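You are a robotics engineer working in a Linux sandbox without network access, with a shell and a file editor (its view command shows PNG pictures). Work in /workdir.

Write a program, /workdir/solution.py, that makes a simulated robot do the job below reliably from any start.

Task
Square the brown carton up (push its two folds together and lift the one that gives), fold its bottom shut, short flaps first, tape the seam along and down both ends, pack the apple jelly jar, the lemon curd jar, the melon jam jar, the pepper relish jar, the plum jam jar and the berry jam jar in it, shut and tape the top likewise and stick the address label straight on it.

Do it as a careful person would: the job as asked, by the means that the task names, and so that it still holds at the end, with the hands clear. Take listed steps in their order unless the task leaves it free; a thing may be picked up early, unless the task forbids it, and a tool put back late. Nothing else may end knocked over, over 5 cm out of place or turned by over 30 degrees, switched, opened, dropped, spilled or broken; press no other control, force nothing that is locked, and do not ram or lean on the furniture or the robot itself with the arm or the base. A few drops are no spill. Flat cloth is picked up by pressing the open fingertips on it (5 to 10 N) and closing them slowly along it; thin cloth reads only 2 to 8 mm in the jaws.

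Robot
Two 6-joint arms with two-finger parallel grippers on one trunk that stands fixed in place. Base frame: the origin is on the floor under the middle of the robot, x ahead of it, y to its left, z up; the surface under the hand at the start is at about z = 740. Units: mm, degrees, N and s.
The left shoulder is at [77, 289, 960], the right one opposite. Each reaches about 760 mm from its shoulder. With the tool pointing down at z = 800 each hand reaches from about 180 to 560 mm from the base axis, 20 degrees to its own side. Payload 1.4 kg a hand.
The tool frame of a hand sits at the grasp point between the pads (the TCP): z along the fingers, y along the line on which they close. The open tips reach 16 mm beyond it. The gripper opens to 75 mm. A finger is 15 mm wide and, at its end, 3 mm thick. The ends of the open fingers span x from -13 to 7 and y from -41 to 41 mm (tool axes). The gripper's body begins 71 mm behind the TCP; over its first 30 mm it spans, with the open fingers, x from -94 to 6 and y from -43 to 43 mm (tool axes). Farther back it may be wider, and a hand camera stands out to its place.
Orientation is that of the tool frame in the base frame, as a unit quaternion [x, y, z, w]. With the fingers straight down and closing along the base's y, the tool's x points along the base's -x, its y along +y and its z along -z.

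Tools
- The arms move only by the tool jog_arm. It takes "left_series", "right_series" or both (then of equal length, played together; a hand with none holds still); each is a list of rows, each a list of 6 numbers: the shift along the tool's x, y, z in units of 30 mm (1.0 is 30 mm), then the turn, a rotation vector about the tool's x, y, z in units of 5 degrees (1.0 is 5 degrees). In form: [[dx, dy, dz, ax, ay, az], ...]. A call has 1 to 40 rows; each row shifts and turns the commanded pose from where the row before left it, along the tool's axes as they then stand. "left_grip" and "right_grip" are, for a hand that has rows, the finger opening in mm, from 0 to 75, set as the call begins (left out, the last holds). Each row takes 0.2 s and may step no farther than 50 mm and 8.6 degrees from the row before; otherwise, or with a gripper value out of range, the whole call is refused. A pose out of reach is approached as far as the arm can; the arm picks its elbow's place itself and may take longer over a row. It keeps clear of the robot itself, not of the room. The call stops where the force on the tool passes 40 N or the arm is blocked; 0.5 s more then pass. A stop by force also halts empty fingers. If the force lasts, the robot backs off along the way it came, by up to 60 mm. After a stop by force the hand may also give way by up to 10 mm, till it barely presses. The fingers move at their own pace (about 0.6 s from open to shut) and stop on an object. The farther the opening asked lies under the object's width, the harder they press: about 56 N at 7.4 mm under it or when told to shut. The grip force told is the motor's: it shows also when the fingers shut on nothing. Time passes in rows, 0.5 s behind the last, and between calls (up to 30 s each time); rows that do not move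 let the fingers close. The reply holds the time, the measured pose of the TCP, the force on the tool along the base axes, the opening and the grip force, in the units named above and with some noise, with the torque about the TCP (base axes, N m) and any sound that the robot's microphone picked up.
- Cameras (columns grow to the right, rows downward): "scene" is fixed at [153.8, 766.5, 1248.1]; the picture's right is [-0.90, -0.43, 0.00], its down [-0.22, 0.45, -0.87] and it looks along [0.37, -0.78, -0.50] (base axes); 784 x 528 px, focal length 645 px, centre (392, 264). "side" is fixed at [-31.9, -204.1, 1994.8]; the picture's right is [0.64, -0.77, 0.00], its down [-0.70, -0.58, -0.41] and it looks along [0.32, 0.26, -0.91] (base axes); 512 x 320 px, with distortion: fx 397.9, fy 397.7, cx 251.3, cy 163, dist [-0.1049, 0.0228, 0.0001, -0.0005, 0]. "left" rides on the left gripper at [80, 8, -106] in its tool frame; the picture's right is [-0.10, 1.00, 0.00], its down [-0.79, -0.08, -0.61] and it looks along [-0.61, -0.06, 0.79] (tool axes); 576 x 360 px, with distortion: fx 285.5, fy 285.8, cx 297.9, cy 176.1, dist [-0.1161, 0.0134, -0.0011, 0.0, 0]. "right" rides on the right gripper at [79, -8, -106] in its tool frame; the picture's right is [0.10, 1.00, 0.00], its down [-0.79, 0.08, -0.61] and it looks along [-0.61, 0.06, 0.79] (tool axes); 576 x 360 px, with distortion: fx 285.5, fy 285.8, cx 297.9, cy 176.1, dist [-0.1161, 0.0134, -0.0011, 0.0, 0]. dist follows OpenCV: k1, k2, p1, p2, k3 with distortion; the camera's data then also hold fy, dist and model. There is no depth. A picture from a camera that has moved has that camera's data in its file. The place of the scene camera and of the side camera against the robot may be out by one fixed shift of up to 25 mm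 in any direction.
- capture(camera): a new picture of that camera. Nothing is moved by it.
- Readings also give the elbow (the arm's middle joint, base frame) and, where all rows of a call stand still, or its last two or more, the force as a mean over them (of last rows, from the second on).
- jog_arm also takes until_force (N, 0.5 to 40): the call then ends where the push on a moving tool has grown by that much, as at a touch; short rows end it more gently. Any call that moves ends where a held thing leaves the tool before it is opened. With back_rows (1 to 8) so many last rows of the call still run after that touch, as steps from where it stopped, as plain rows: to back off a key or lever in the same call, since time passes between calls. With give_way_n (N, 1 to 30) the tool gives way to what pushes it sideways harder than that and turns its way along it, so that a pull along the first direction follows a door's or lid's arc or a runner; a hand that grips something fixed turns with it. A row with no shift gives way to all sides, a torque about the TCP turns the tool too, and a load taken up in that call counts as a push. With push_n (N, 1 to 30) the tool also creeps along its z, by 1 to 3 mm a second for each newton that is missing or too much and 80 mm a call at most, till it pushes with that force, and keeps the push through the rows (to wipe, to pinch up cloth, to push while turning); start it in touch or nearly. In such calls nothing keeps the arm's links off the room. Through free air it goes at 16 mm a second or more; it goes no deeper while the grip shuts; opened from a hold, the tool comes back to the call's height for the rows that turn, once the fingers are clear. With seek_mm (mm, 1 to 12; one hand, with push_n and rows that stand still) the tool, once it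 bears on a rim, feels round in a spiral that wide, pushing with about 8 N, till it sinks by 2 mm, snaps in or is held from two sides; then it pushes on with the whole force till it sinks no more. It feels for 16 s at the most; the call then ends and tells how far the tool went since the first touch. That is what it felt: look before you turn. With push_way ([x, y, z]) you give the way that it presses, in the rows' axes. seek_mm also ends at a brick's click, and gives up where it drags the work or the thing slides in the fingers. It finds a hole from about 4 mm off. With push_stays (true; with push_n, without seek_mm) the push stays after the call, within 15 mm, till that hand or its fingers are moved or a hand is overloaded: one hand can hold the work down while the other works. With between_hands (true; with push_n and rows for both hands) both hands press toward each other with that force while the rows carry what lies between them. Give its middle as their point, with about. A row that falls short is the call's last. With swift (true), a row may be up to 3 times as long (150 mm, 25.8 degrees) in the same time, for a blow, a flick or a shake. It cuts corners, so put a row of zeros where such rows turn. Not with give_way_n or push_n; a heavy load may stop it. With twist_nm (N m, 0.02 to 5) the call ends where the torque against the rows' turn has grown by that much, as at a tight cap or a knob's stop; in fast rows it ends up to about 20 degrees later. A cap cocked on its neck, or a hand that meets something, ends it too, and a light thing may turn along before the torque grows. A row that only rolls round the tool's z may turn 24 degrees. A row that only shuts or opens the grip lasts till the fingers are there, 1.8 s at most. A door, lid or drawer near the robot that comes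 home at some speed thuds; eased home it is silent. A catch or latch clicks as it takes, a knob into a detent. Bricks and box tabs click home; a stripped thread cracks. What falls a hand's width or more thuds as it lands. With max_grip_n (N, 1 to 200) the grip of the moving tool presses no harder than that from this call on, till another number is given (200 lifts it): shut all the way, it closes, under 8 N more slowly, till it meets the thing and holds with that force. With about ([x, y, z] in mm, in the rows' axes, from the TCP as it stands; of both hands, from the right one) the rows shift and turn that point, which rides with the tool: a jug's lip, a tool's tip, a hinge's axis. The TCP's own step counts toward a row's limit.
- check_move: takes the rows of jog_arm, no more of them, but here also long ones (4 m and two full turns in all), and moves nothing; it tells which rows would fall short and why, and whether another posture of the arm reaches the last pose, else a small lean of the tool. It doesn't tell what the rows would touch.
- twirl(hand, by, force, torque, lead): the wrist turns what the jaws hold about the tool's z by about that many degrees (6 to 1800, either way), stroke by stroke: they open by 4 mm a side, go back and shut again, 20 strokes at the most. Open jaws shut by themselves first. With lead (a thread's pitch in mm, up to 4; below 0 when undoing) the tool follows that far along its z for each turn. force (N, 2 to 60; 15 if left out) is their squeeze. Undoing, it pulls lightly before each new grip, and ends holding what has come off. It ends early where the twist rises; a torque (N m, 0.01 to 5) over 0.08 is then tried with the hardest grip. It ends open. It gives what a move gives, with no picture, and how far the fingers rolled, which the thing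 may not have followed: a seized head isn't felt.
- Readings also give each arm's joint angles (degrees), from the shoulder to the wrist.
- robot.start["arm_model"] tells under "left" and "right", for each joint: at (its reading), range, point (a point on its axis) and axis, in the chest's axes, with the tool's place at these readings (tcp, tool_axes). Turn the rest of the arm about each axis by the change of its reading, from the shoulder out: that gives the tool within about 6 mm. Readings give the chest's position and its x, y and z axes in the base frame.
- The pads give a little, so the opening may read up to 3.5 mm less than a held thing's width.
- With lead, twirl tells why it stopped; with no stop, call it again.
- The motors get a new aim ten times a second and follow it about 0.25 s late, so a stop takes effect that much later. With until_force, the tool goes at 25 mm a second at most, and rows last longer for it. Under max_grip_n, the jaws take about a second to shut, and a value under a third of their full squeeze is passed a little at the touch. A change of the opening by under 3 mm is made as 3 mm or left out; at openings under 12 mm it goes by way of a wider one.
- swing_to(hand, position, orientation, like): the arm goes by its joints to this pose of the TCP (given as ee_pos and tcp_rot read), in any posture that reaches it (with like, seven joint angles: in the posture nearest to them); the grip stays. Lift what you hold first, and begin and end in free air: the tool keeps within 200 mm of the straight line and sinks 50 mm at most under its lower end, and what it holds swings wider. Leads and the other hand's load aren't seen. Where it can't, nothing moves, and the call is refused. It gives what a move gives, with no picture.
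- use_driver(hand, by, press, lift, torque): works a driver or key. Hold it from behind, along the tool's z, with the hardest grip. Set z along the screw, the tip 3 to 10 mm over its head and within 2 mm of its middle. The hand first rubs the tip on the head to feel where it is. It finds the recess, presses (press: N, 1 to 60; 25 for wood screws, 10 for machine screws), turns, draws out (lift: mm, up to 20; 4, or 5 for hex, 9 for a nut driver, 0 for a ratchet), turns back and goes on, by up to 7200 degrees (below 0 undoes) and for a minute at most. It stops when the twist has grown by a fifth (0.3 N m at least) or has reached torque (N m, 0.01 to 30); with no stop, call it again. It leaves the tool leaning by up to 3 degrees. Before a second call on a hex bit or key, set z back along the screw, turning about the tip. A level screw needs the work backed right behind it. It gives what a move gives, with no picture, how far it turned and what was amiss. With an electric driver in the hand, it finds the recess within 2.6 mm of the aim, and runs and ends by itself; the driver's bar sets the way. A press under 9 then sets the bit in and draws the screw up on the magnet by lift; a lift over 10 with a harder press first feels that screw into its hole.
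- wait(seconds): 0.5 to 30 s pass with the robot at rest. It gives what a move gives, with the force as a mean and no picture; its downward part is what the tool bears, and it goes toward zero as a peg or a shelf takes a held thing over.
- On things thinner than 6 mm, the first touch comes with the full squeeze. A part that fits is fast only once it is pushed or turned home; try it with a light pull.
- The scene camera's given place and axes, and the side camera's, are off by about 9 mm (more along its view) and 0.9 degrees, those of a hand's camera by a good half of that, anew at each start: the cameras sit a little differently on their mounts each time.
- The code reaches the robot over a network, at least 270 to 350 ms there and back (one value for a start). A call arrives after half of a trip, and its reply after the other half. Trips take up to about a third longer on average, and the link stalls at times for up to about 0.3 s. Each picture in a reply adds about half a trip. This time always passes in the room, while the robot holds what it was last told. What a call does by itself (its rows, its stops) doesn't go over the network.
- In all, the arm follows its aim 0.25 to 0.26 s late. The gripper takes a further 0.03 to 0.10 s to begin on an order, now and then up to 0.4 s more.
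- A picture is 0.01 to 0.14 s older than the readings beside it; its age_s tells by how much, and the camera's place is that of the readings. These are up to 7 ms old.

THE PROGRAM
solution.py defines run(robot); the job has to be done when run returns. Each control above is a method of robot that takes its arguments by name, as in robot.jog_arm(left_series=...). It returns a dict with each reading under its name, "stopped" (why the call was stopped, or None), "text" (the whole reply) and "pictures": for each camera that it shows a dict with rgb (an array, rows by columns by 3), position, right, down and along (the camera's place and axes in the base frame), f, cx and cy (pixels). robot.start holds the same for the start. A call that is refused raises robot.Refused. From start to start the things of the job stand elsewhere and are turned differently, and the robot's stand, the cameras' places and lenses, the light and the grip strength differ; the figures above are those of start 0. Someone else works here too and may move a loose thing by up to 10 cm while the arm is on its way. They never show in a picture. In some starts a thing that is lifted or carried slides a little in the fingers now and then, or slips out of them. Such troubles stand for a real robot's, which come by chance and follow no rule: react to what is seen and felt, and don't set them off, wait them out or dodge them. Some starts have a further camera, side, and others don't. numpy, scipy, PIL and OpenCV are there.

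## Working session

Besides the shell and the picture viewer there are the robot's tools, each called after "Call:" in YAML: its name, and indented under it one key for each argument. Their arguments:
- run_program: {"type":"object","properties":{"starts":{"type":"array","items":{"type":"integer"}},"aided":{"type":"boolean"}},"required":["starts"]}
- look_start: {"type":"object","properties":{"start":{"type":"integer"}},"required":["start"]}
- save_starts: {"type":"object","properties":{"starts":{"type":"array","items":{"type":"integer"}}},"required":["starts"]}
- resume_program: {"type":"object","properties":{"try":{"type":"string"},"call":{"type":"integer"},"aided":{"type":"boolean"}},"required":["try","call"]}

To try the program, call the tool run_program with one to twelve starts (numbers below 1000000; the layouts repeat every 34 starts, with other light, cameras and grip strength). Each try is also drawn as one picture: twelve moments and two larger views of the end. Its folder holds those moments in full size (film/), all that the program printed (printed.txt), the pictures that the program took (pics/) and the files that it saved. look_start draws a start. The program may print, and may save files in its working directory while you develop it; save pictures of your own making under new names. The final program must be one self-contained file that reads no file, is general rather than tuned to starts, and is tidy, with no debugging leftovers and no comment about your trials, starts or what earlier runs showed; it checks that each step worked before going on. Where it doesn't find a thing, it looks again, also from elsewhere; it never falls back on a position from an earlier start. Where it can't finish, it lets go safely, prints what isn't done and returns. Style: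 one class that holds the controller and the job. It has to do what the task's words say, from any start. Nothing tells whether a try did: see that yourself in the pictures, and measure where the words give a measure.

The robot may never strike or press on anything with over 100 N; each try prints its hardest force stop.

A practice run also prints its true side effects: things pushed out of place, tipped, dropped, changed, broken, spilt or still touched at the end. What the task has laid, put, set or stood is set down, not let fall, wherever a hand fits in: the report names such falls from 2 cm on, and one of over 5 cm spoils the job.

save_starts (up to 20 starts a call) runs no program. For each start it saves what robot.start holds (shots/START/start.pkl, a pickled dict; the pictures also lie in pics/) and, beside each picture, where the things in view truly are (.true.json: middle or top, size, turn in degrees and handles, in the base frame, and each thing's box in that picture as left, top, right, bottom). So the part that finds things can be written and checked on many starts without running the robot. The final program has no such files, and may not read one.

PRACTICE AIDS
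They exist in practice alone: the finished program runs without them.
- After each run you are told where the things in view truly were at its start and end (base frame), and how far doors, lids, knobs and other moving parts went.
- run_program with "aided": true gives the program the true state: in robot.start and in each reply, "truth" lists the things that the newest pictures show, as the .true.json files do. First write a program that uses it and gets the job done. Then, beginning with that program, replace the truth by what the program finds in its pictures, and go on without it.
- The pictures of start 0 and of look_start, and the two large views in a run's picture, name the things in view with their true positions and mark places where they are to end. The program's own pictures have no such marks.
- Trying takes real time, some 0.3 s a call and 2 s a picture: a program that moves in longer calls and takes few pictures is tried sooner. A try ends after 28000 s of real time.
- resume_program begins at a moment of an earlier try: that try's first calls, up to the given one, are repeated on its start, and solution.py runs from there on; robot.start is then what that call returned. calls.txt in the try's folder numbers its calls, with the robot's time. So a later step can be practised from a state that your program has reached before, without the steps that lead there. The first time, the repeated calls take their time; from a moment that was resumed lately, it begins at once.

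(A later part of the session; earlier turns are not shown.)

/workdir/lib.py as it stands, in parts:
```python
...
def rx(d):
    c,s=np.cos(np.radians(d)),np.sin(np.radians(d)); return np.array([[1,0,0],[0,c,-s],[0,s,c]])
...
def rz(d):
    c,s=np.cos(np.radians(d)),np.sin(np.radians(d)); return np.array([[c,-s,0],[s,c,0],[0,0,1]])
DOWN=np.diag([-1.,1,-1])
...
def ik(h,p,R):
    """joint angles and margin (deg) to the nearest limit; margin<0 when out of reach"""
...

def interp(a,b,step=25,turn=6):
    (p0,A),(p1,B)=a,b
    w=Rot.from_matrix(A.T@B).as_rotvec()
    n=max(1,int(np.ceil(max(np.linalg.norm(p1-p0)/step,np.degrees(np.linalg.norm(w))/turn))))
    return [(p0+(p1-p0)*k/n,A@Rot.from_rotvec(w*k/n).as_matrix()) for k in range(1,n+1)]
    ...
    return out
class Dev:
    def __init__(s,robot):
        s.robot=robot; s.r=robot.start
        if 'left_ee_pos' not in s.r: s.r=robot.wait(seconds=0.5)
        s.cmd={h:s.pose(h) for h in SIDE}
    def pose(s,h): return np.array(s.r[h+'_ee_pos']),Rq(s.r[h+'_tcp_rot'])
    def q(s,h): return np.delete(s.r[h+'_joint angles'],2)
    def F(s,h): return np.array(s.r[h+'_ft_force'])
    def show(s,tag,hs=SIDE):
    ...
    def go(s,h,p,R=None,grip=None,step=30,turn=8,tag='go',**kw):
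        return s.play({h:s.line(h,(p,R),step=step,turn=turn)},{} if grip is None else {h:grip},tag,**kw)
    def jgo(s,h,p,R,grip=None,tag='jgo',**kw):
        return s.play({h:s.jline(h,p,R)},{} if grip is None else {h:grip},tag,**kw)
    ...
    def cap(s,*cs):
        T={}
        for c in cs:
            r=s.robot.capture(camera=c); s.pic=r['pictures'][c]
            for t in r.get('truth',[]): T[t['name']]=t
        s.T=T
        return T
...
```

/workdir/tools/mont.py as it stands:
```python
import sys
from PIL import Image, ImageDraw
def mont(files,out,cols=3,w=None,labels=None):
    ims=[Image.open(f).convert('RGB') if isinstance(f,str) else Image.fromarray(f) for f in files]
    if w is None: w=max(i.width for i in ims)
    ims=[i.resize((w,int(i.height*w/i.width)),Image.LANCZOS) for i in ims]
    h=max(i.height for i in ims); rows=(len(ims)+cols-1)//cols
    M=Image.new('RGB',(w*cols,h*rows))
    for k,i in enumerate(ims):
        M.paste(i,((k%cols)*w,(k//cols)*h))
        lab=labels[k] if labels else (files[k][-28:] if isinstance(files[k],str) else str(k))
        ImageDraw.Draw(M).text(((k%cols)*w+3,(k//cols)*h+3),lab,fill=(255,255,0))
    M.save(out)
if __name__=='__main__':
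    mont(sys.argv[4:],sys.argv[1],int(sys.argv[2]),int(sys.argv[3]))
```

Call:
run_program:
  starts: [0,34,68]
  aided: true

```text
start 0: the program ran to its end; ended at 122 s after 86 calls; force stops 0; side effects: none; picture: runs/005_start0/film.png
truly, at the start (base frame, mm): brown carton middle [380.0, 230.0, 742.0], turned -90.0 degrees; apple jelly jar middle [265.0, -85.0, 761.0], turned -99.0 degrees; brown carton inside top [335.0, 230.0, 818.0], turned -90.0 degrees; lemon curd jar middle [234.0, -181.0, 761.0], turned -174.0 degrees; melon jam jar middle [347.0, -85.0, 761.0], turned -81.0 degrees; pepper relish jar middle [356.0, -225.0, 761.0], turned -9.0 degrees; plum jam jar middle [450.0, -66.0, 761.0], turned -143.0 degrees; berry jam jar middle [552.0, 11.0, 761.0], turned 52.0 degrees; address label middle [550.0, -160.0, 815.0], turned -90.0 degrees; brown carton back bottom flap middle [291.0, 80.0, 751.0], turned to 0.0 degrees (shut 90.0, open 0.0); brown carton back wall middle [380.0, 80.0, 751.0], turned to 178.0 degrees (shut 90.0, open 0.0); brown carton right bottom flap middle [295.0, 50.0, 744.0], turned to -0.0 degrees (shut 90.0, open 0.0); brown carton right wall middle [380.0, 50.0, 744.0], turned to 2.0 degrees (shut 90.0, open 0.0); brown carton front bottom flap middle [291.0, 230.0, 742.0], turned to 0.0 degrees (shut 90.0, open 0.0); brown carton back top flap middle [469.0, 80.0, 751.0], turned to 0.0 degrees (shut 90.0, open 0.0); brown carton left bottom flap middle [295.0, 260.0, 748.0], turned to 0.0 degrees (shut 90.0, open 0.0)
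truly, at the end (base frame, mm): brown carton middle [380.0, 230.0, 742.0], turned -90.0 degrees; apple jelly jar middle [265.0, -85.0, 761.0], turned -99.0 degrees; brown carton inside top [335.0, 230.0, 818.0], turned -90.0 degrees; lemon curd jar middle [234.0, -181.0, 761.0], turned -174.0 degrees; melon jam jar middle [347.0, -85.0, 761.0], turned -81.0 degrees; pepper relish jar middle [356.0, -225.0, 761.0], turned -9.0 degrees; plum jam jar middle [450.0, -66.0, 761.0], turned -143.0 degrees; berry jam jar middle [552.0, 11.0, 761.0], turned 52.0 degrees; address label middle [550.0, -160.0, 815.0], turned -90.0 degrees; brown carton back bottom flap middle [291.0, 80.0, 751.0], turned to 0.0 degrees (shut 90.0, open 0.0); brown carton back wall middle [380.0, 80.0, 751.0], turned to 178.0 degrees (shut 90.0, open 0.0); brown carton front bottom flap middle [291.0, 230.0, 742.0], turned to 0.0 degrees (shut 90.0, open 0.0); brown carton back top flap middle [469.0, 80.0, 751.0], turned to 0.0 degrees (shut 90.0, open 0.0); brown carton left bottom flap middle [295.0, 260.0, 748.0], turned to 0.0 degrees (shut 90.0, open 0.0); brown carton left wall middle [380.0, 260.0, 748.0], turned to 2.0 degrees (shut 90.0, open 0.0); brown carton front top flap middle [469.0, 230.0, 742.0], turned to 0.0 degrees (shut 90.0, open 0.0)
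truly, parts that move: brown carton back bottom flap turns from 90 (shut) to 0 (open) degrees: 0 at the start, 0 to 0 on the way, 0 at the end; brown carton back wall turns from 90 (shut) to 0 (open) degrees: 178 at the start, 178 to 178 on the way, 178 at the end; brown carton right bottom flap turns from 90 (shut) to 0 (open) degrees: -0 at the start, -0 to -0 on the way, -0 at the end; brown carton right wall turns from 90 (shut) to 0 (open) degrees: 2 at the start, 2 to 2 on the way, 2 at the end; brown carton front bottom flap turns from 90 (shut) to 0 (open) degrees: 0 at the start, 0 to 0 on the way, 0 at the end; brown carton back top flap turns from 90 (shut) to 0 (open) degrees: 0 at the start, 0 to 0 on the way, 0 at the end; brown carton left bottom flap turns from 90 (shut) to 0 (open) degrees: 0 at the start, 0 to 0 on the way, 0 at the end; brown carton left wall turns from 90 (shut) to 0 (open) degrees: 2 at the start, 2 to 2 on the way, 2 at the end
2.6  0.7] op=74.9 g=0.1 q=[ 52.   4. 130.  12.  98. -48.]
still t=85.5 right p=[334.4 -44.5 890.3] d=[-0.6  2.1 -2.7] dR=[-1.   0.7 -0.5] F=[ 1.7  3.1 -0.6] op=74.9 g=0.2 q=[ 52.   4. 130.  10.  98. -50.]
jgo t=87.9 right p=[332.3  20.6 965.7] d=[12.6  5.9  6.4] dR=[ 2.6 -3.9  1.7] F=[-1.8 -3.7 -1.1] op=74.9 g=0.0 q=[ 52.  25.  77.  59.  90. -22.]
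still t=89.2 right p=[321.4  10.1 962.1] d=[ 1.7 -4.6  2.8] dR=[ 0.  -1.1 -0.1] F=[-2.6 -4.2 -2.8] op=74.9 g=0.0 q=[ 52.  25.  77.  63.  90. -21.]
jgo t=91.3 right p=[275.9  75.3 906.3] d=[  1.7 -14.3   1.8] dR=[-2.2 -0.5  2.5] F=[-3.3 -5.  -1.4] op=74.9 g=0.0 q=[58. 34. 76. 56. 87.  5.]
still t=92.5 right p=[275.   80.8 906.6] d=[ 0.8 -8.8  2.1] dR=[-1.  -0.2  0.2] F=[-2.1 -3.9 -1. ] op=74.9 g=0.1 q=[58. 34. 76. 55. 86.  7.]
jgo t=96.3 right p=[249.  136.5 891.5] d=[-2.5 -2.4 -8.5] dR=[-2.   0.9  2.6] F=[2.5 3.6 0.4] op=74.9 g=0.0 q=[ 66.  30.  90.  44. 101. 105.]
still t=97.6 right p=[251.9 138.4 892.5] d=[ 0.4 -0.5 -7.5] dR=[-1.2  0.8  0.3] F=[2.6 6.1 0.8] op=74.9 g=0.1 q=[ 66.  29.  90.  43. 102. 107.]
jgo t=103.1 right p=[325.2  -0.1 861.1] d=[-6.7  0.7 -8. ] dR=[ 0.1  2.8 -1.7] F=[ 1.1  3.4 -1.8] op=74.9 g=0.1 q=[ 59.  14. 129.   1. 103. -57.]
still t=104.3 right p=[327.7   1.8 863.6] d=[-4.2  2.6 -5.5] dR=[-0.6  1.3  0.2] F=[ 1.5  4.5 -0.8] op=74.9 g=0.0 q=[ 59.  13. 130.  -0. 103. -60.]
jgo t=108.7 right p=[309.7  -5.7 902.3] d=[-0.3 -2.6 -5.8] dR=[-0.8 -0.6  0.8] F=[-2.2 -1.  -0.9] op=74.9 g=0.1 q=[ 43.  13. 110.  31.  80.  28.]
still t=110.0 right p=[309.3  -5.2 902.6] d=[-0.7 -2.1 -5.5] dR=[-0.8 -0.4  0.3] F=[-2.  -2.5 -2.1] op=74.9 g=0.0 q=[ 43.  13. 110.  31.  80.  28.]
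jgo t=112.6 right p=[251.6  70.  906.9] d=[-3.8  2.7  2.7] dR=[ 2.5  1.5 -1.1] F=[-1.9 -4.1 -1.8] op=74.9 g=0.0 q=[65. 25. 90. 46. 98. 10.]
still t=114.0 right p=[252.1  65.9 907.1] d=[-3.3 -1.4  2.9] dR=[ 1.1  0.6 -0.3] F=[-2.  -4.7 -1.6] op=74.9 g=0.1 q=[65. 25. 90. 47. 99.  9.]
jgo t=116.7 right p=[217.5  29.7 924.4] d=[ 3.9  2.6 -2.7] dR=[-1.  -0.9  1.5] F=[1.  3.4 0.2] op=74.9 g=0.0 q=[ 60.  12. 104.  47.  91.  45.]
still t=118.0 right p=[215.9  29.5 924.2] d=[ 2.3  2.4 -2.9] dR=[-0.8 -0.3  0.6] F=[1.2 3.3 0.5] op=74.9 g=0.1 q=[ 60.  12. 104.  47.  91.  46.]
jgo t=120.4 right p=[334.3 117.3 905.3] d=[3.8 3.7 4. ] dR=[ 1.3 -1.7 -1. ] F=[-3.1 -5.3 -1.7] op=74.9 g=0.1 q=[53. 48. 54. 63. 90. 42.]
still t=121.7 right p=[332.  113.7 905.9] d=[1.5 0.1 4.6] dR=[ 0.4 -1.  -0.7] F=[-5.5 -6.5 -1. ] op=74.9 g=0.0 q=[53. 48. 53. 65. 90. 41.]

start 34: the program ran to its end; ended at 123 s after 86 calls; force stops 0; side effects: none; picture: runs/005_start34/film.png
truly, at the start (base frame, mm): brown carton middle [380.0, 230.0, 742.0], turned -90.0 degrees; apple jelly jar middle [265.0, -85.0, 761.0], turned -99.0 degrees; brown carton inside top [335.0, 230.0, 818.0], turned -90.0 degrees; lemon curd jar middle [234.0, -181.0, 761.0], turned -174.0 degrees; melon jam jar middle [347.0, -85.0, 761.0], turned -81.0 degrees; pepper relish jar middle [356.0, -225.0, 761.0], turned -9.0 degrees; plum jam jar middle [450.0, -66.0, 761.0], turned -143.0 degrees; berry jam jar middle [552.0, 11.0, 761.0], turned 52.0 degrees; address label middle [550.0, -160.0, 815.0], turned -90.0 degrees; brown carton back bottom flap middle [291.0, 80.0, 751.0], turned to 0.0 degrees (shut 90.0, open 0.0); brown carton back wall middle [380.0, 80.0, 751.0], turned to 178.0 degrees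 (shut 90.0, open 0.0); brown carton right bottom flap middle [295.0, 50.0, 744.0], turned to -0.0 degrees (shut 90.0, open 0.0); brown carton right wall middle [380.0, 50.0, 744.0], turned to 2.0 degrees (shut 90.0, open 0.0); brown carton front bottom flap middle [291.0, 230.0, 742.0], turned to 0.0 degrees (shut 90.0, open 0.0); brown carton back top flap middle [469.0, 80.0, 751.0], turned to 0.0 degrees (shut 90.0, open 0.0); brown carton left bottom flap middle [295.0, 260.0, 748.0], turned to 0.0 degrees (shut 90.0, open 0.0)
truly, at the end (base frame, mm): brown carton middle [380.0, 230.0, 742.0], turned -90.0 degrees; apple jelly jar middle [265.0, -85.0, 761.0], turned -99.0 degrees; brown carton inside top [335.0, 230.0, 818.0], turned -90.0 degrees; lemon curd jar middle [234.0, -181.0, 761.0], turned -174.0 degrees; melon jam jar middle [347.0, -85.0, 761.0], turned -81.0 degrees; pepper relish jar middle [356.0, -225.0, 761.0], turned -9.0 degrees; plum jam jar middle [450.0, -66.0, 761.0], turned -143.0 degrees; berry jam jar middle [552.0, 11.0, 761.0], turned 52.0 degrees; address label middle [550.0, -160.0, 815.0], turned -90.0 degrees; brown carton back bottom flap middle [291.0, 80.0, 751.0], turned to 0.0 degrees (shut 90.0, open 0.0); brown carton back wall middle [380.0, 80.0, 751.0], turned to 178.0 degrees (shut 90.0, open 0.0); brown carton front bottom flap middle [291.0, 230.0, 742.0], turned to 0.0 degrees (shut 90.0, open 0.0); brown carton back top flap middle [469.0, 80.0, 751.0], turned to 0.0 degrees (shut 90.0, open 0.0); brown carton left bottom flap middle [295.0, 260.0, 748.0], turned to 0.0 degrees (shut 90.0, open 0.0); brown carton left wall middle [380.0, 260.0, 748.0], turned to 2.0 degrees (shut 90.0, open 0.0); brown carton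 front top flap middle [469.0, 230.0, 742.0], turned to 0.0 degrees (shut 90.0, open 0.0)
truly, parts that move: brown carton back bottom flap turns from 90 (shut) to 0 (open) degrees: 0 at the start, 0 to 0 on the way, 0 at the end; brown carton back wall turns from 90 (shut) to 0 (open) degrees: 178 at the start, 178 to 178 on the way, 178 at the end; brown carton right bottom flap turns from 90 (shut) to 0 (open) degrees: -0 at the start, -0 to -0 on the way, -0 at the end; brown carton right wall turns from 90 (shut) to 0 (open) degrees: 2 at the start, 2 to 2 on the way, 2 at the end; brown carton front bottom flap turns from 90 (shut) to 0 (open) degrees: 0 at the start, 0 to 0 on the way, 0 at the end; brown carton back top flap turns from 90 (shut) to 0 (open) degrees: 0 at the start, 0 to 0 on the way, 0 at the end; brown carton left bottom flap turns from 90 (shut) to 0 (open) degrees: 0 at the start, 0 to 0 on the way, 0 at the end; brown carton left wall turns from 90 (shut) to 0 (open) degrees: 2 at the start, 2 to 2 on the way, 2 at the end
=75.0 g=0.1 q=[ 51.   4. 131.  12.  98. -48.]
still t=85.8 right p=[334.3 -48.6 889.1] d=[-0.7 -2.  -3.9] dR=[-0.9  0.4 -0.5] F=[ 2.   3.8 -0.4] op=75.0 g=0.0 q=[ 51.   3. 131.   9.  98. -50.]
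jgo t=88.3 right p=[334.5  18.  963.5] d=[14.8  3.3  4.2] dR=[ 2.5 -4.   1.7] F=[-2.6 -3.9 -0.7] op=75.0 g=0.0 q=[ 52.  25.  78.  59.  90. -23.]
still t=89.5 right p=[323.4   8.1 960.3] d=[ 3.7 -6.6  1. ] dR=[ 0.1 -1.1  0.1] F=[-3.4 -4.3 -2.1] op=75.0 g=0.0 q=[ 52.  25.  78.  63.  90. -21.]
jgo t=91.6 right p=[277.   77.2 909.7] d=[  2.8 -12.4   5.2] dR=[-1.7 -1.2  2.6] F=[-1.3 -2.5  0.3] op=75.0 g=0.0 q=[58. 34. 76. 56. 87.  5.]
still t=93.0 right p=[276.   82.5 910. ] d=[ 1.8 -7.1  5.5] dR=[-0.5 -0.4  0.1] F=[-2.3 -2.9 -0.4] op=75.0 g=0.0 q=[58. 34. 76. 55. 86.  7.]
jgo t=96.8 right p=[249.8 136.3 891.1] d=[-1.7 -2.6 -8.9] dR=[-2.   1.   2.9] F=[3.5 3.7 0.6] op=75.0 g=0.0 q=[ 65.  30.  90.  44. 101. 104.]
still t=98.1 right p=[252.4 137.6 892. ] d=[ 0.9 -1.3 -8. ] dR=[-1.2  1.1  0.4] F=[2.1 4.  0. ] op=75.0 g=0.1 q=[ 65.  29.  90.  43. 102. 107.]
jgo t=103.5 right p=[325.6   0.5 859.5] d=[-6.3  1.3 -9.6] dR=[-0.   2.9 -1.6] F=[ 1.6  4.2 -0.3] op=75.0 g=0.0 q=[ 59.  14. 129.   1. 103. -57.]
still t=104.8 right p=[328.3   2.2 862.2] d=[-3.6  3.  -6.9] dR=[-0.8  1.4  0.1] F=[ 1.5  3.9 -0.5] op=75.0 g=0.1 q=[ 59.  14. 129.   0. 103. -60.]
jgo t=109.1 right p=[310.1  -5.1 897.9] d=[  0.1  -2.  -10.2] dR=[-1.5 -1.8  1.9] F=[-0.5 -2.  -1.7] op=75.0 g=0.0 q=[ 43.  14. 111.  30.  81.  26.]
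still t=110.4 right p=[306.8  -5.9 898.1] d=[ -3.2  -2.8 -10. ] dR=[-1.3 -0.2  0.5] F=[-1.4 -0.7 -2.1] op=75.0 g=0.1 q=[ 43.  14. 110.  31.  81.  28.]
jgo t=113.0 right p=[250.9  71.  909.4] d=[-4.5  3.7  5.2] dR=[ 2.5  1.2 -1.3] F=[-2.6 -4.2 -1.7] op=75.0 g=0.1 q=[65. 25. 90. 46. 98. 11.]
still t=114.3 right p=[251.3  66.7 908.9] d=[-4.1 -0.6  4.7] dR=[ 1.   0.6 -0.6] F=[-2.4 -5.1 -1.8] op=75.0 g=0.2 q=[65. 25. 90. 47. 99. 10.]
jgo t=116.9 right p=[216.7  26.2 924.4] d=[ 3.1 -0.9 -2.7] dR=[-1.6 -1.2  2.1] F=[2.2 2.7 1.2] op=75.0 g=0.1 q=[ 60.  12. 104.  47.  91.  44.]
still t=118.2 right p=[215.2  27.3 924.4] d=[ 1.6  0.2 -2.7] dR=[-1.2 -0.2  0.5] F=[2.4 4.  1.4] op=75.0 g=0.0 q=[ 60.  12. 104.  47.  91.  46.]
jgo t=120.7 right p=[332.  113.4 904.2] d=[ 1.5 -0.2  2.9] dR=[ 0.7 -1.2 -0.9] F=[-5.  -5.9 -1.8] op=75.0 g=0.0 q=[53. 48. 55. 64. 90. 42.]
still t=122.1 right p=[331.3 113.  906.2] d=[ 0.8 -0.6  4.9] dR=[ 0.5 -1.  -0.7] F=[-4.8 -5.2 -1.9] op=75.0 g=0.0 q=[53. 48. 54. 64. 90. 41.]

start 68: the program ran to its end; ended at 123 s after 86 calls; force stops 0; side effects: none; picture: runs/005_start68/film.png
truly, at the start (base frame, mm): apple jelly jar middle [265.0, -85.0, 761.0], turned -99.0 degrees; brown carton inside top [335.0, 230.0, 818.0], turned -90.0 degrees; lemon curd jar middle [234.0, -181.0, 761.0], turned -174.0 degrees; melon jam jar middle [347.0, -85.0, 761.0], turned -81.0 degrees; pepper relish jar middle [356.0, -225.0, 761.0], turned -9.0 degrees; plum jam jar middle [450.0, -66.0, 761.0], turned -143.0 degrees; berry jam jar middle [552.0, 11.0, 761.0], turned 52.0 degrees; address label middle [550.0, -160.0, 815.0], turned -90.0 degrees; brown carton back bottom flap middle [291.0, 80.0, 751.0], turned to 0.0 degrees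 (shut 90.0, open 0.0); brown carton back wall middle [380.0, 80.0, 751.0], turned to 178.0 degrees (shut 90.0, open 0.0); brown carton right bottom flap middle [295.0, 50.0, 744.0], turned to -0.0 degrees (shut 90.0, open 0.0); brown carton right wall middle [380.0, 50.0, 744.0], turned to 2.0 degrees (shut 90.0, open 0.0); brown carton front bottom flap middle [291.0, 230.0, 742.0], turned to 0.0 degrees (shut 90.0, open 0.0); brown carton back top flap middle [469.0, 80.0, 751.0], turned to 0.0 degrees (shut 90.0, open 0.0); brown carton left bottom flap middle [295.0, 260.0, 748.0], turned to 0.0 degrees (shut 90.0, open 0.0); brown carton right top flap middle [465.0, 50.0, 744.0], turned to -0.0 degrees (shut 90.0, open 0.0)
truly, at the end (base frame, mm): apple jelly jar middle [265.0, -85.0, 761.0], turned -99.0 degrees; brown carton inside top [335.0, 230.0, 818.0], turned -90.0 degrees; lemon curd jar middle [234.0, -181.0, 761.0], turned -174.0 degrees; melon jam jar middle [347.0, -85.0, 761.0], turned -81.0 degrees; pepper relish jar middle [356.0, -225.0, 761.0], turned -9.0 degrees; plum jam jar middle [450.0, -66.0, 761.0], turned -143.0 degrees; berry jam jar middle [552.0, 11.0, 761.0], turned 52.0 degrees; address label middle [550.0, -160.0, 815.0], turned -90.0 degrees; brown carton back bottom flap middle [291.0, 80.0, 751.0], turned to 0.0 degrees (shut 90.0, open 0.0); brown carton back wall middle [380.0, 80.0, 751.0], turned to 178.0 degrees (shut 90.0, open 0.0); brown carton right bottom flap middle [295.0, 50.0, 744.0], turned to -0.0 degrees (shut 90.0, open 0.0); brown carton right wall middle [380.0, 50.0, 744.0], turned to 2.0 degrees (shut 90.0, open 0.0); brown carton front bottom flap middle [291.0, 230.0, 742.0], turned to 0.0 degrees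 (shut 90.0, open 0.0); brown carton back top flap middle [469.0, 80.0, 751.0], turned to 0.0 degrees (shut 90.0, open 0.0); brown carton left bottom flap middle [295.0, 260.0, 748.0], turned to 0.0 degrees (shut 90.0, open 0.0); brown carton left wall middle [380.0, 260.0, 748.0], turned to 2.0 degrees (shut 90.0, open 0.0)
truly, parts that move: brown carton back bottom flap turns from 90 (shut) to 0 (open) degrees: 0 at the start, 0 to 0 on the way, 0 at the end; brown carton back wall turns from 90 (shut) to 0 (open) degrees: 178 at the start, 178 to 178 on the way, 178 at the end; brown carton right bottom flap turns from 90 (shut) to 0 (open) degrees: -0 at the start, -0 to -0 on the way, -0 at the end; brown carton right wall turns from 90 (shut) to 0 (open) degrees: 2 at the start, 2 to 2 on the way, 2 at the end; brown carton front bottom flap turns from 90 (shut) to 0 (open) degrees: 0 at the start, 0 to 0 on the way, 0 at the end; brown carton back top flap turns from 90 (shut) to 0 (open) degrees: 0 at the start, 0 to 0 on the way, 0 at the end; brown carton left bottom flap turns from 90 (shut) to 0 (open) degrees: 0 at the start, 0 to 0 on the way, 0 at the end; brown carton right top flap turns from 90 (shut) to 0 (open) degrees: -0 at the start, -0 to -0 on the way, -0 at the end
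.2] op=75.0 g=0.1 q=[ 51.   4. 130.  12.  98. -48.]
still t=85.7 right p=[335.  -46.1 888.9] d=[-0.   0.5 -4.1] dR=[-0.9  0.9 -0.5] F=[ 1.   4.2 -0.4] op=75.0 g=0.1 q=[ 51.   4. 131.   9.  98. -50.]
jgo t=88.2 right p=[332.4  20.7 964.9] d=[12.7  6.   5.6] dR=[ 2.5 -3.8  1.6] F=[-2.4 -2.9 -0.9] op=75.0 g=0.0 q=[ 52.  25.  77.  60.  90. -22.]
still t=89.5 right p=[321.2  10.8 961.6] d=[ 1.5 -3.9  2.3] dR=[ 0.1 -0.8  0.1] F=[-2.3 -4.7 -2.4] op=75.0 g=0.1 q=[ 52.  26.  77.  63.  90. -21.]
jgo t=91.5 right p=[274.4  76.6 904.9] d=[  0.2 -13.    0.4] dR=[-2.2 -0.4  2.7] F=[-3.4 -5.  -1.6] op=75.0 g=0.1 q=[58. 34. 77. 55. 86.  5.]
still t=92.8 right p=[273.7  82.2 905.5] d=[-0.5 -7.4  1. ] dR=[-1.  -0.   0.1] F=[-3.2 -4.3 -1.9] op=75.0 g=0.0 q=[59. 34. 77. 54. 86.  8.]
jgo t=96.5 right p=[248.6 136.6 891.2] d=[-2.9 -2.3 -8.8] dR=[-2.   1.2  2.7] F=[ 2.   4.5 -0.8] op=75.0 g=0.1 q=[ 65.  30.  90.  44. 101. 104.]
still t=97.9 right p=[251.1 137.9 891.9] d=[-0.4 -1.  -8.1] dR=[-1.1  1.2  0.4] F=[3.  3.3 0.5] op=75.0 g=0.0 q=[ 65.  29.  90.  43. 101. 107.]
jgo t=103.5 right p=[325.7   0.2 860.7] d=[-6.2  1.  -8.4] dR=[ 0.1  2.7 -1.6] F=[ 1.   4.3 -1. ] op=75.0 g=0.0 q=[ 59.  14. 129.   0. 103. -57.]
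still t=104.9 right p=[328.1   2.  863.8] d=[-3.8  2.8 -5.3] dR=[-0.4  1.3  0.1] F=[ 1.2  4.4 -2. ] op=75.0 g=0.0 q=[ 59.  13. 130.  -0. 103. -60.]
jgo t=109.2 right p=[308.8  -6.3 900.7] d=[-1.2 -3.2 -7.4] dR=[-1.2 -0.8  1.3] F=[-1.1 -0.7 -1. ] op=75.0 g=0.1 q=[ 43.  14. 110.  31.  81.  27.]
still t=110.5 right p=[308.   -5.3 901.4] d=[-2.  -2.2 -6.7] dR=[-0.8 -0.2  0.4] F=[-0.5  0.9 -1.5] op=75.0 g=0.1 q=[ 43.  14. 110.  31.  80.  28.]
jgo t=113.2 right p=[251.7  70.9 906.4] d=[-3.7  3.6  2.2] dR=[ 2.6  1.3 -1.2] F=[-1.9 -4.9 -1. ] op=75.0 g=0.0 q=[65. 25. 90. 46. 98. 10.]
still t=114.5 right p=[252.5  67.1 906.4] d=[-2.9 -0.2  2.2] dR=[ 1.3  0.5 -0.4] F=[-2.3 -4.5 -1.4] op=75.0 g=0.0 q=[65. 25. 90. 46. 99.  9.]
jgo t=117.2 right p=[216.8  27.4 924.7] d=[ 3.2  0.3 -2.4] dR=[-1.2 -1.3  2.4] F=[1.1 3.1 0.9] op=75.0 g=0.0 q=[ 60.  12. 104.  47.  91.  44.]
still t=118.5 right p=[215.1  28.7 925.1] d=[ 1.5  1.6 -2. ] dR=[-0.7 -0.4  0.6] F=[0.4 2.6 1.1] op=75.0 g=0.1 q=[ 60.  12. 104.  47.  91.  46.]
jgo t=120.9 right p=[332.2 116.3 906.2] d=[1.7 2.7 4.9] dR=[ 1.5 -1.6 -0.8] F=[-3.1 -4.8 -2.3] op=75.0 g=0.0 q=[53. 47. 55. 63. 90. 42.]
still t=122.1 right p=[330.2 113.  907.3] d=[-0.3 -0.6  6. ] dR=[ 0.6 -0.9 -0.5] F=[-4.5 -5.9 -2. ] op=75.0 g=0.0 q=[53. 48. 54. 64. 90. 41.]
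```

```bash
cd /workdir; ls runs; ls runs/*start34/pics | head -12
```

```text
003_start0
004_start0
005_start0
005_start34
005_start68
000_left.json
000_left.png
000_right.json
000_right.png
000_scene.json
000_scene.png
000_side.json
000_side.png
005_left.json
005_left.png
009_left.json
009_left.png
```

```bash
cd /workdir; python3 tools/mont.py tmp/m.png 5 380 $(ls runs/005_start34/pics/*left.png | tail -10) $(ls runs/005_start34/pics/*right.png | tail -10); ls runs/005_start68/pics | head -9
```

```text
000_left.json
000_left.png
000_right.json
000_right.png
000_scene.json
000_scene.png
000_side.json
000_side.png
005_left.json
```

View /workdir/tmp/m.png

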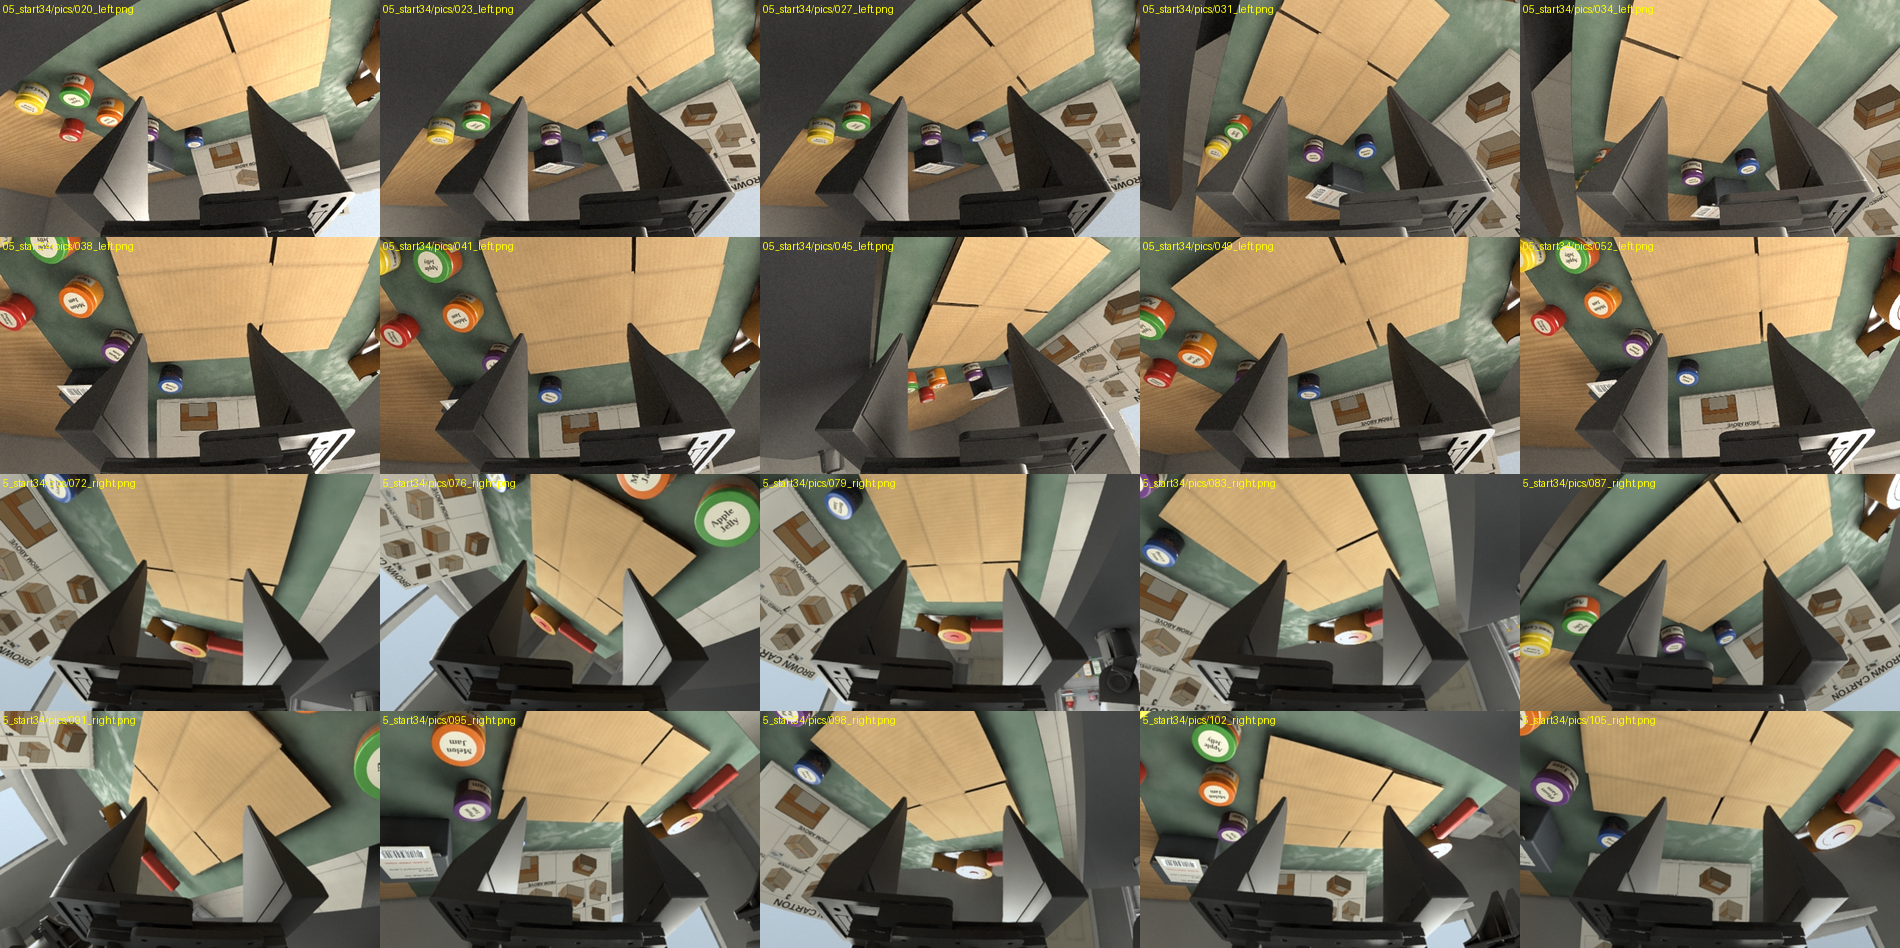

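```bash
cd /workdir; python3 - <<'E'
from PIL import Image
import sys; sys.path.insert(0,'tools')
from mont import mont
import numpy as np
def c(f,b): return np.array(Image.open(f).convert('RGB').crop(b))
mont([c('shots/8/pics/000_scene.png',(540,20,784,264)),c('shots/4/pics/000_scene.png',(510,0,754,244)),c('shots/14/pics/000_scene.png',(120,0,400,280)),
c('runs/004_start0/pics/015_left.png',(270,0,430,160)),c('shots/5/pics/000_scene.png',(110,400,238,528)),c('shots/4/pics/000_scene.png',(110,380,238,508))],'tmp/m.png',3,520)
E
```

```text
(no output)
```

View /workdir/tmp/m.png

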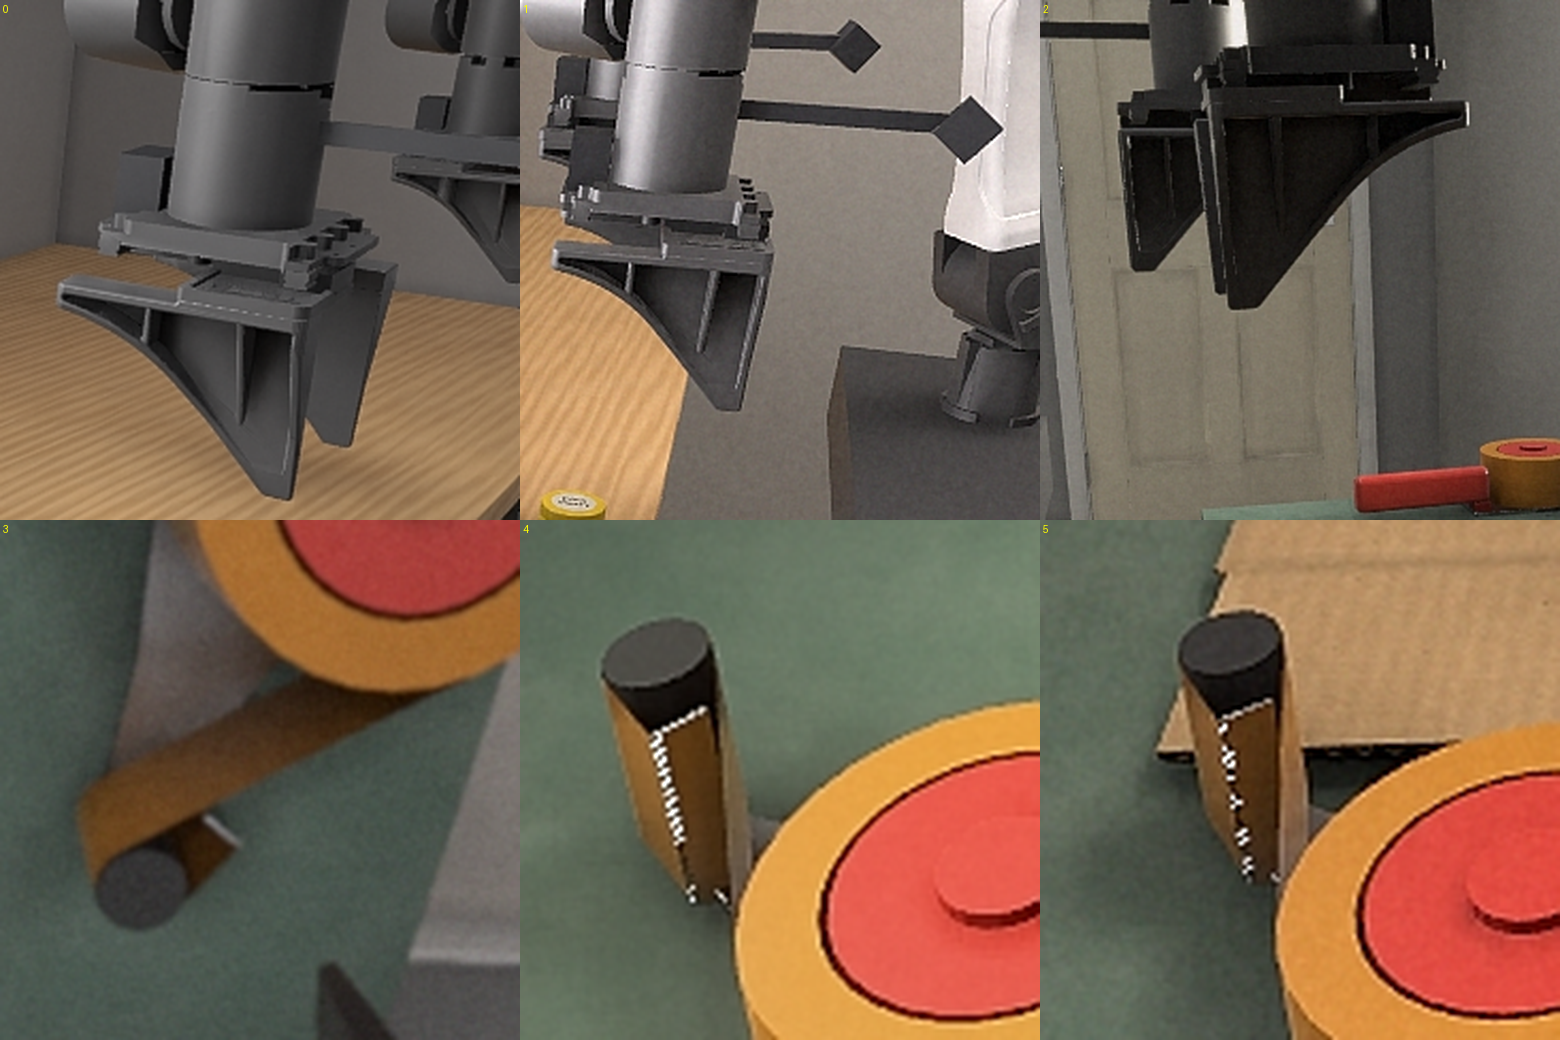

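```bash
cd /workdir; python3 - <<'E'
s=open('lib.py').read()
s=s.replace("def interp(","""LOG=None
def log(*a):
    global LOG
    if LOG is None: LOG=open('log.txt','w')
    print(*a,file=LOG,flush=True)
def interp(""")
i=s.index('class Dev'); s=s[:i]+s[i:].replace('print(','log(')
s+='''    def brief(s,tag=''):
        T=s.T; o=[]
        for k,t in sorted(T.items()):
            if 'carton' in k and 'leaflet' not in k:
                n=''.join(w[0] for w in k[13:].split())
                if 'now' in t: o.append(f"{n}={t['now']:.0f}")
                elif not n: o.append(f"root={t['centre']} yaw={t['yaw']} tilt={t['tilt']} sz={t['size']}")
                else: o.append(f"in={t['top']}")
        log('  T',tag,*o)
    def see(s,tag='',cams=('scene','side')):
        s.cap(*cams); s.brief(tag)
'''
open('lib.py','w').write(s)
E
cat > solution.py <<'E'
import sys; sys.path.insert(0,'/workdir')
from lib import *
def at(tip,R): return np.array(tip,float)-R@[0,0,16]
def run(robot):
    d=Dev(robot)
    RL=rx(-35)@rz(-90)@DOWN      # points down and to -y, curved side to the carton
    RR=rx(25)@rz(90)@DOWN
    log(ik('left',at([380,355,740],RL),RL),ik('right',at([380,-36,740],RR),RR))
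    d.jgo('left',at([380,360,800],RL),RL,grip=70)
    d.go('left',at([380,355,732],RL),step=10)
    d.jgo('right',at([390,-36,830],RR),RR,grip=0)
    d.go('right',at([390,-36,790],RR),step=10)
    d.see()
    d.go('right',at([390,-36,734],RR),step=10)
    d.go('left',at([380,335,732],RL),step=5)
    d.see('touch')
    d.go('right',at([390,-10,736],RR),step=5)
    d.see('push')
    for th in (10,20,40,60,80,100,115):
        t=np.radians(th); R=rx(25+min(th,60)*0.4)@rz(90)@DOWN
        d.go('right',at([385,125-140*np.cos(t),740+140*np.sin(t)],R),R,step=8)
        d.see(th)
    d.go('right',at([385,60,900],R),R,step=15)
    d.see('rel')
    robot.wait(seconds=5); d.see('rel5')
E
```

```text
(no output)
```

Call:
run_program:
  starts: [0]
  aided: true

```text
start 0: the program ran to its end; ended at 53 s after 40 calls; force stops 0; side effects: none; picture: runs/006_start0/film.png
truly, at the start (base frame, mm): brown carton middle [380.0, 230.0, 742.0], turned -90.0 degrees; apple jelly jar middle [265.0, -85.0, 761.0], turned -99.0 degrees; brown carton inside top [335.0, 230.0, 818.0], turned -90.0 degrees; lemon curd jar middle [234.0, -181.0, 761.0], turned -174.0 degrees; melon jam jar middle [347.0, -85.0, 761.0], turned -81.0 degrees; pepper relish jar middle [356.0, -225.0, 761.0], turned -9.0 degrees; plum jam jar middle [450.0, -66.0, 761.0], turned -143.0 degrees; berry jam jar middle [552.0, 11.0, 761.0], turned 52.0 degrees; address label middle [550.0, -160.0, 815.0], turned -90.0 degrees; brown carton back bottom flap middle [291.0, 80.0, 751.0], turned to 0.0 degrees (shut 90.0, open 0.0); brown carton back wall middle [380.0, 80.0, 751.0], turned to 178.0 degrees (shut 90.0, open 0.0); brown carton right bottom flap middle [295.0, 50.0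, 744.0], turned to -0.0 degrees (shut 90.0, open 0.0); brown carton right wall middle [380.0, 50.0, 744.0], turned to 2.0 degrees (shut 90.0, open 0.0); brown carton front bottom flap middle [291.0, 230.0, 742.0], turned to 0.0 degrees (shut 90.0, open 0.0); brown carton back top flap middle [469.0, 80.0, 751.0], turned to 0.0 degrees (shut 90.0, open 0.0); brown carton left bottom flap middle [295.0, 260.0, 748.0], turned to 0.0 degrees (shut 90.0, open 0.0)
truly, at the end (base frame, mm): brown carton middle [380.0, 244.0, 742.0], turned -91.0 degrees; apple jelly jar middle [265.0, -85.0, 761.0], turned -99.0 degrees; brown carton inside top [335.0, 245.0, 818.0], turned -91.0 degrees; lemon curd jar middle [234.0, -181.0, 761.0], turned -174.0 degrees; melon jam jar middle [347.0, -85.0, 761.0], turned -81.0 degrees; pepper relish jar middle [356.0, -225.0, 761.0], turned -9.0 degrees; plum jam jar middle [450.0, -66.0, 761.0], turned -143.0 degrees; berry jam jar middle [552.0, 11.0, 761.0], turned 52.0 degrees; address label middle [550.0, -160.0, 815.0], turned -90.0 degrees; brown carton left wall middle [380.0, 274.0, 748.0], turned to 2.0 degrees (shut 90.0, open 0.0); red tape gun middle [404.0, 452.0, 769.0], turned 5.0 degrees; brown carton left top flap middle [465.0, 273.0, 748.0], turned to 0.0 degrees (shut 90.0, open 0.0); brown carton left bottom flap middle [295.0, 275.0, 748.0], turned to 0.0 degrees (shut 90.0, open 0.0); brown carton front top flap middle [469.0, 243.0, 742.0], turned to 0.0 degrees (shut 90.0, open 0.0); brown carton front bottom flap middle [291.0, 245.0, 742.0], turned to 0.0 degrees (shut 90.0, open 0.0); brown carton back wall middle [378.0, 94.0, 751.0], turned to 178.0 degrees (shut 90.0, open 0.0)
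truly, parts that move: brown carton back bottom flap turns from 90 (shut) to 0 (open) degrees: 0 at the start, 0 to 0 on the way, 0 at the end; brown carton back wall turns from 90 (shut) to 0 (open) degrees: 178 at the start, 178 to 178 on the way, 178 at the end; brown carton right bottom flap turns from 90 (shut) to 0 (open) degrees: -0 at the start, -0 to -0 on the way, -0 at the end; brown carton right wall turns from 90 (shut) to 0 (open) degrees: 2 at the start, 2 to 2 on the way, 2 at the end; brown carton front bottom flap turns from 90 (shut) to 0 (open) degrees: 0 at the start, 0 to 0 on the way, 0 at the end; brown carton back top flap turns from 90 (shut) to 0 (open) degrees: 0 at the start, 0 to 0 on the way, 0 at the end; brown carton left bottom flap turns from 90 (shut) to 0 (open) degrees: 0 at the start, 0 to 0 on the way, 0 at the end; brown carton left wall turns from 90 (shut) to 0 (open) degrees: 2 at the start, 2 to 2 on the way, 2 at the end
```

```bash
cd /workdir; cat > tools/last.sh <<'E'
#!/bin/bash
# usage: last.sh cam cols width [first n]
R=$(ls -dt /workdir/runs/* | head -1); echo $R
[ -n "$NOLOG" ] || cut -c1-${W:-210} $R/log.txt
[ -n "$1" ] && python3 /workdir/tools/mont.py /workdir/tmp/m.png $2 $3 $(ls $R/pics/*_$1.png | grep -v /000_ | tail -${4:-16})
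E
chmod +x tools/last.sh; tools/last.sh scene 4 450
```

```text
/workdir/runs/006_start0
(array([ -21.1,   38.6,  110.8,   44.8,   57.6, -115.2]), np.float64(2.7692434658018783)) (array([ 35.3,  39.1, 107. ,  18.9,  69.8, -52. ]), np.float64(41.61115631608888))
jgo t=3.7 left p=[377.3 371.5 820.9] d=[-2.7  2.3  7.8] dR=[1.7 2.  2.3] F=[ 0.5 -0.8  1.2] op=70.0 g=0.0 q=[ -22.   29.  107.   58.   59. -112.]
go t=6.0 left p=[382.8 369.  756.4] d=[ 2.8  4.8 11.3] dR=[ 0.9 -0.4 -0.1] F=[-0.7  1.7  7. ] op=70.0 g=0.1 q=[ -21.   38.  110.   45.   58. -115.]
jgo t=9.5 right p=[392.5 -45.6 854.9] d=[ 2.5 -2.8 10.4] dR=[-0.5 -0.4 -1.8] F=[0.4 0.5 2.5] op=0.0 g=43.1 q=[ 34.  29.  97.  39.  71. -51.]
go t=11.2 right p=[393.1 -44.7 813.9] d=[ 3.1 -1.9  9.4] dR=[-0.3 -0.6 -1. ] F=[0.2 0.4 1.8] op=0.0 g=43.0 q=[ 34.  33. 101.  31.  70. -52.]
  T  root=[380.0, 230.0, 742.0] yaw=-90.0 tilt=0 sz=[210.0, 101.0, 4.0] bw=178 in=[335.0, 230.0, 818.0] lbf=0 ltf=0 lw=2 rtf=-0 rw=2
go t=14.3 right p=[394.2 -43.4 758.6] d=[ 4.2 -0.6 10.1] dR=[-0.3 -0.6 -1. ] F=[ 1.3 -1.   2.1] op=0.0 g=43.3 q=[ 34.  40. 104.  21.  70. -52.]
go t=16.0 left p=[383.6 365.3 756.5] d=[ 3.6 21.1 11.4] dR=[ 2.2 -0.5  1.9] F=[-1.2  8.7  9.5] op=69.6 g=0.1 q=[ -20.   37.  112.   42.   59. -112.]
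  T touch root=[380.0, 230.0, 742.0] yaw=-90.0 tilt=0 sz=[210.0, 101.0, 4.0] bw=178 in=[335.0, 230.0, 818.0] lbf=0 ltf=0 lw=2 rtf=-0 rw=2
go t=19.2 right p=[392.2 -28.  756. ] d=[  2.2 -11.2   5.5] dR=[-1.6 -0.7 -0.8] F=[-4.4 -5.1  2.6] op=0.0 g=43.0 q=[ 37.  42. 101.  22.  72. -50.]
  T push root=[379.0, 239.0, 742.0] yaw=-90.0 tilt=0 sz=[210.0, 101.0, 4.0] bw=178 in=[334.0, 239.0, 819.0] lbf=0 ltf=0 lw=2 rtf=-0 rw=2
go t=22.1 right p=[383.3 -22.9 770.5] d=[-1.7 -2.3 -7.8] dR=[-1.6  0.6 -0. ] F=[ 3.9  2.9 -1.5] op=0.0 g=43.0 q=[ 36.  39. 104.  21.  68. -50.]
  T 10 root=[380.0, 244.0, 742.0] yaw=-91.0 tilt=0 sz=[210.0, 101.0, 4.0] bw=178 in=[335.0, 245.0, 818.0] lbf=0 ltf=0 lw=2 rtf=-0 rw=2
go t=24.7 right p=[384.6 -15.7 793.3] d=[-0.4 -0.4 -8. ] dR=[-1.6  0.2  0.3] F=[ 3.5  2.2 -0.3] op=0.0 g=43.5 q=[ 36.  35. 104.  21.  65. -50.]
  T 20 root=[380.0, 244.0, 742.0] yaw=-91.0 tilt=0 sz=[210.0, 101.0, 4.0] bw=178 in=[335.0, 245.0, 818.0] lbf=0 ltf=0 lw=2 rtf=-0 rw=2
go t=27.9 right p=[384.2   4.1 831.7] d=[ -0.8  -3.2 -10.4] dR=[-2.1  0.4  0.1] F=[ 2.7  2.8 -0.8] op=0.0 g=42.8 q=[ 36.  31. 105.  20.  59. -47.]
  T 40 root=[380.0, 244.0, 742.0] yaw=-91.0 tilt=0 sz=[210.0, 101.0, 4.0] bw=178 in=[335.0, 245.0, 818.0] lbf=0 ltf=0 lw=2 rtf=-0 rw=2
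go t=31.1 right p=[383.1  34.4 855.6] d=[ -1.9  -8.5 -16.1] dR=[-2.4  1.3 -0.7] F=[ 2.4  1.  -1.3] op=0.0 g=43.0 q=[ 37.  29. 105.  14.  54. -41.]
  T 60 root=[380.0, 244.0, 742.0] yaw=-91.0 tilt=0 sz=[210.0, 101.0, 4.0] bw=178 in=[335.0, 245.0, 818.0] lbf=0 ltf=0 lw=2 rtf=-0 rw=2
go t=34.5 right p=[384.1  88.  893.6] d=[-0.9 -0.6  5.2] dR=[ 1.2 -0.7  0.5] F=[-4.5 -3.2 -0.3] op=0.0 g=43.1 q=[ 42.  30.  96.  15.  55. -36.]
  T 80 root=[380.0, 244.0, 742.0] yaw=-91.0 tilt=0 sz=[210.0, 101.0, 4.0] bw=178 ftf=0 in=[335.0, 245.0, 818.0] lbf=0 ltf=0 lw=2 rw=2
go t=37.9 right p=[385.7 136.7 895.9] d=[ 0.7 -0.5  7.5] dR=[ 1.2 -0.7  0.4] F=[-5.2 -4.3  0. ] op=0.0 g=42.8 q=[ 46.  37.  85.  17.  58. -32.]
  T 100 root=[380.0, 244.0, 742.0] yaw=-91.0 tilt=0 sz=[210.0, 101.0, 4.0] bw=178 fbf=0 ftf=0 in=[335.0, 245.0, 818.0] lbf=0 ltf=0 lw=2
go t=40.9 right p=[385.6 171.8 884.7] d=[ 0.6 -0.3  7.3] dR=[ 1.2 -0.5  0.4] F=[-4.4 -4.6  0.6] op=0.0 g=43.4 q=[ 49.  44.  76.  18.  60. -30.]
  T 115 root=[380.0, 244.0, 742.0] yaw=-91.0 tilt=0 sz=[210.0, 101.0, 4.0] bw=178 fbf=0 ftf=0 in=[335.0, 245.0, 818.0] lbf=0 ltf=0 lw=2
go t=44.7 right p=[390.7  52.4 903.9] d=[ 5.7  4.5 -6.6] dR=[-0.5 -0.3 -1.1] F=[2.9 3.7 0.1] op=0.0 g=42.7 q=[ 38.  26.  98.  20.  55. -39.]
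  T rel root=[380.0, 244.0, 742.0] yaw=-91.0 tilt=0 sz=[210.0, 101.0, 4.0] bw=178 fbf=0 ftf=0 in=[335.0, 245.0, 818.0] lbf=0 ltf=0 lw=2
  T rel5 root=[380.0, 244.0, 742.0] yaw=-91.0 tilt=0 sz=[210.0, 101.0, 4.0] bw=178 fbf=0 ftf=0 in=[335.0, 245.0, 818.0] lbf=0 ltf=0 lw=2
```

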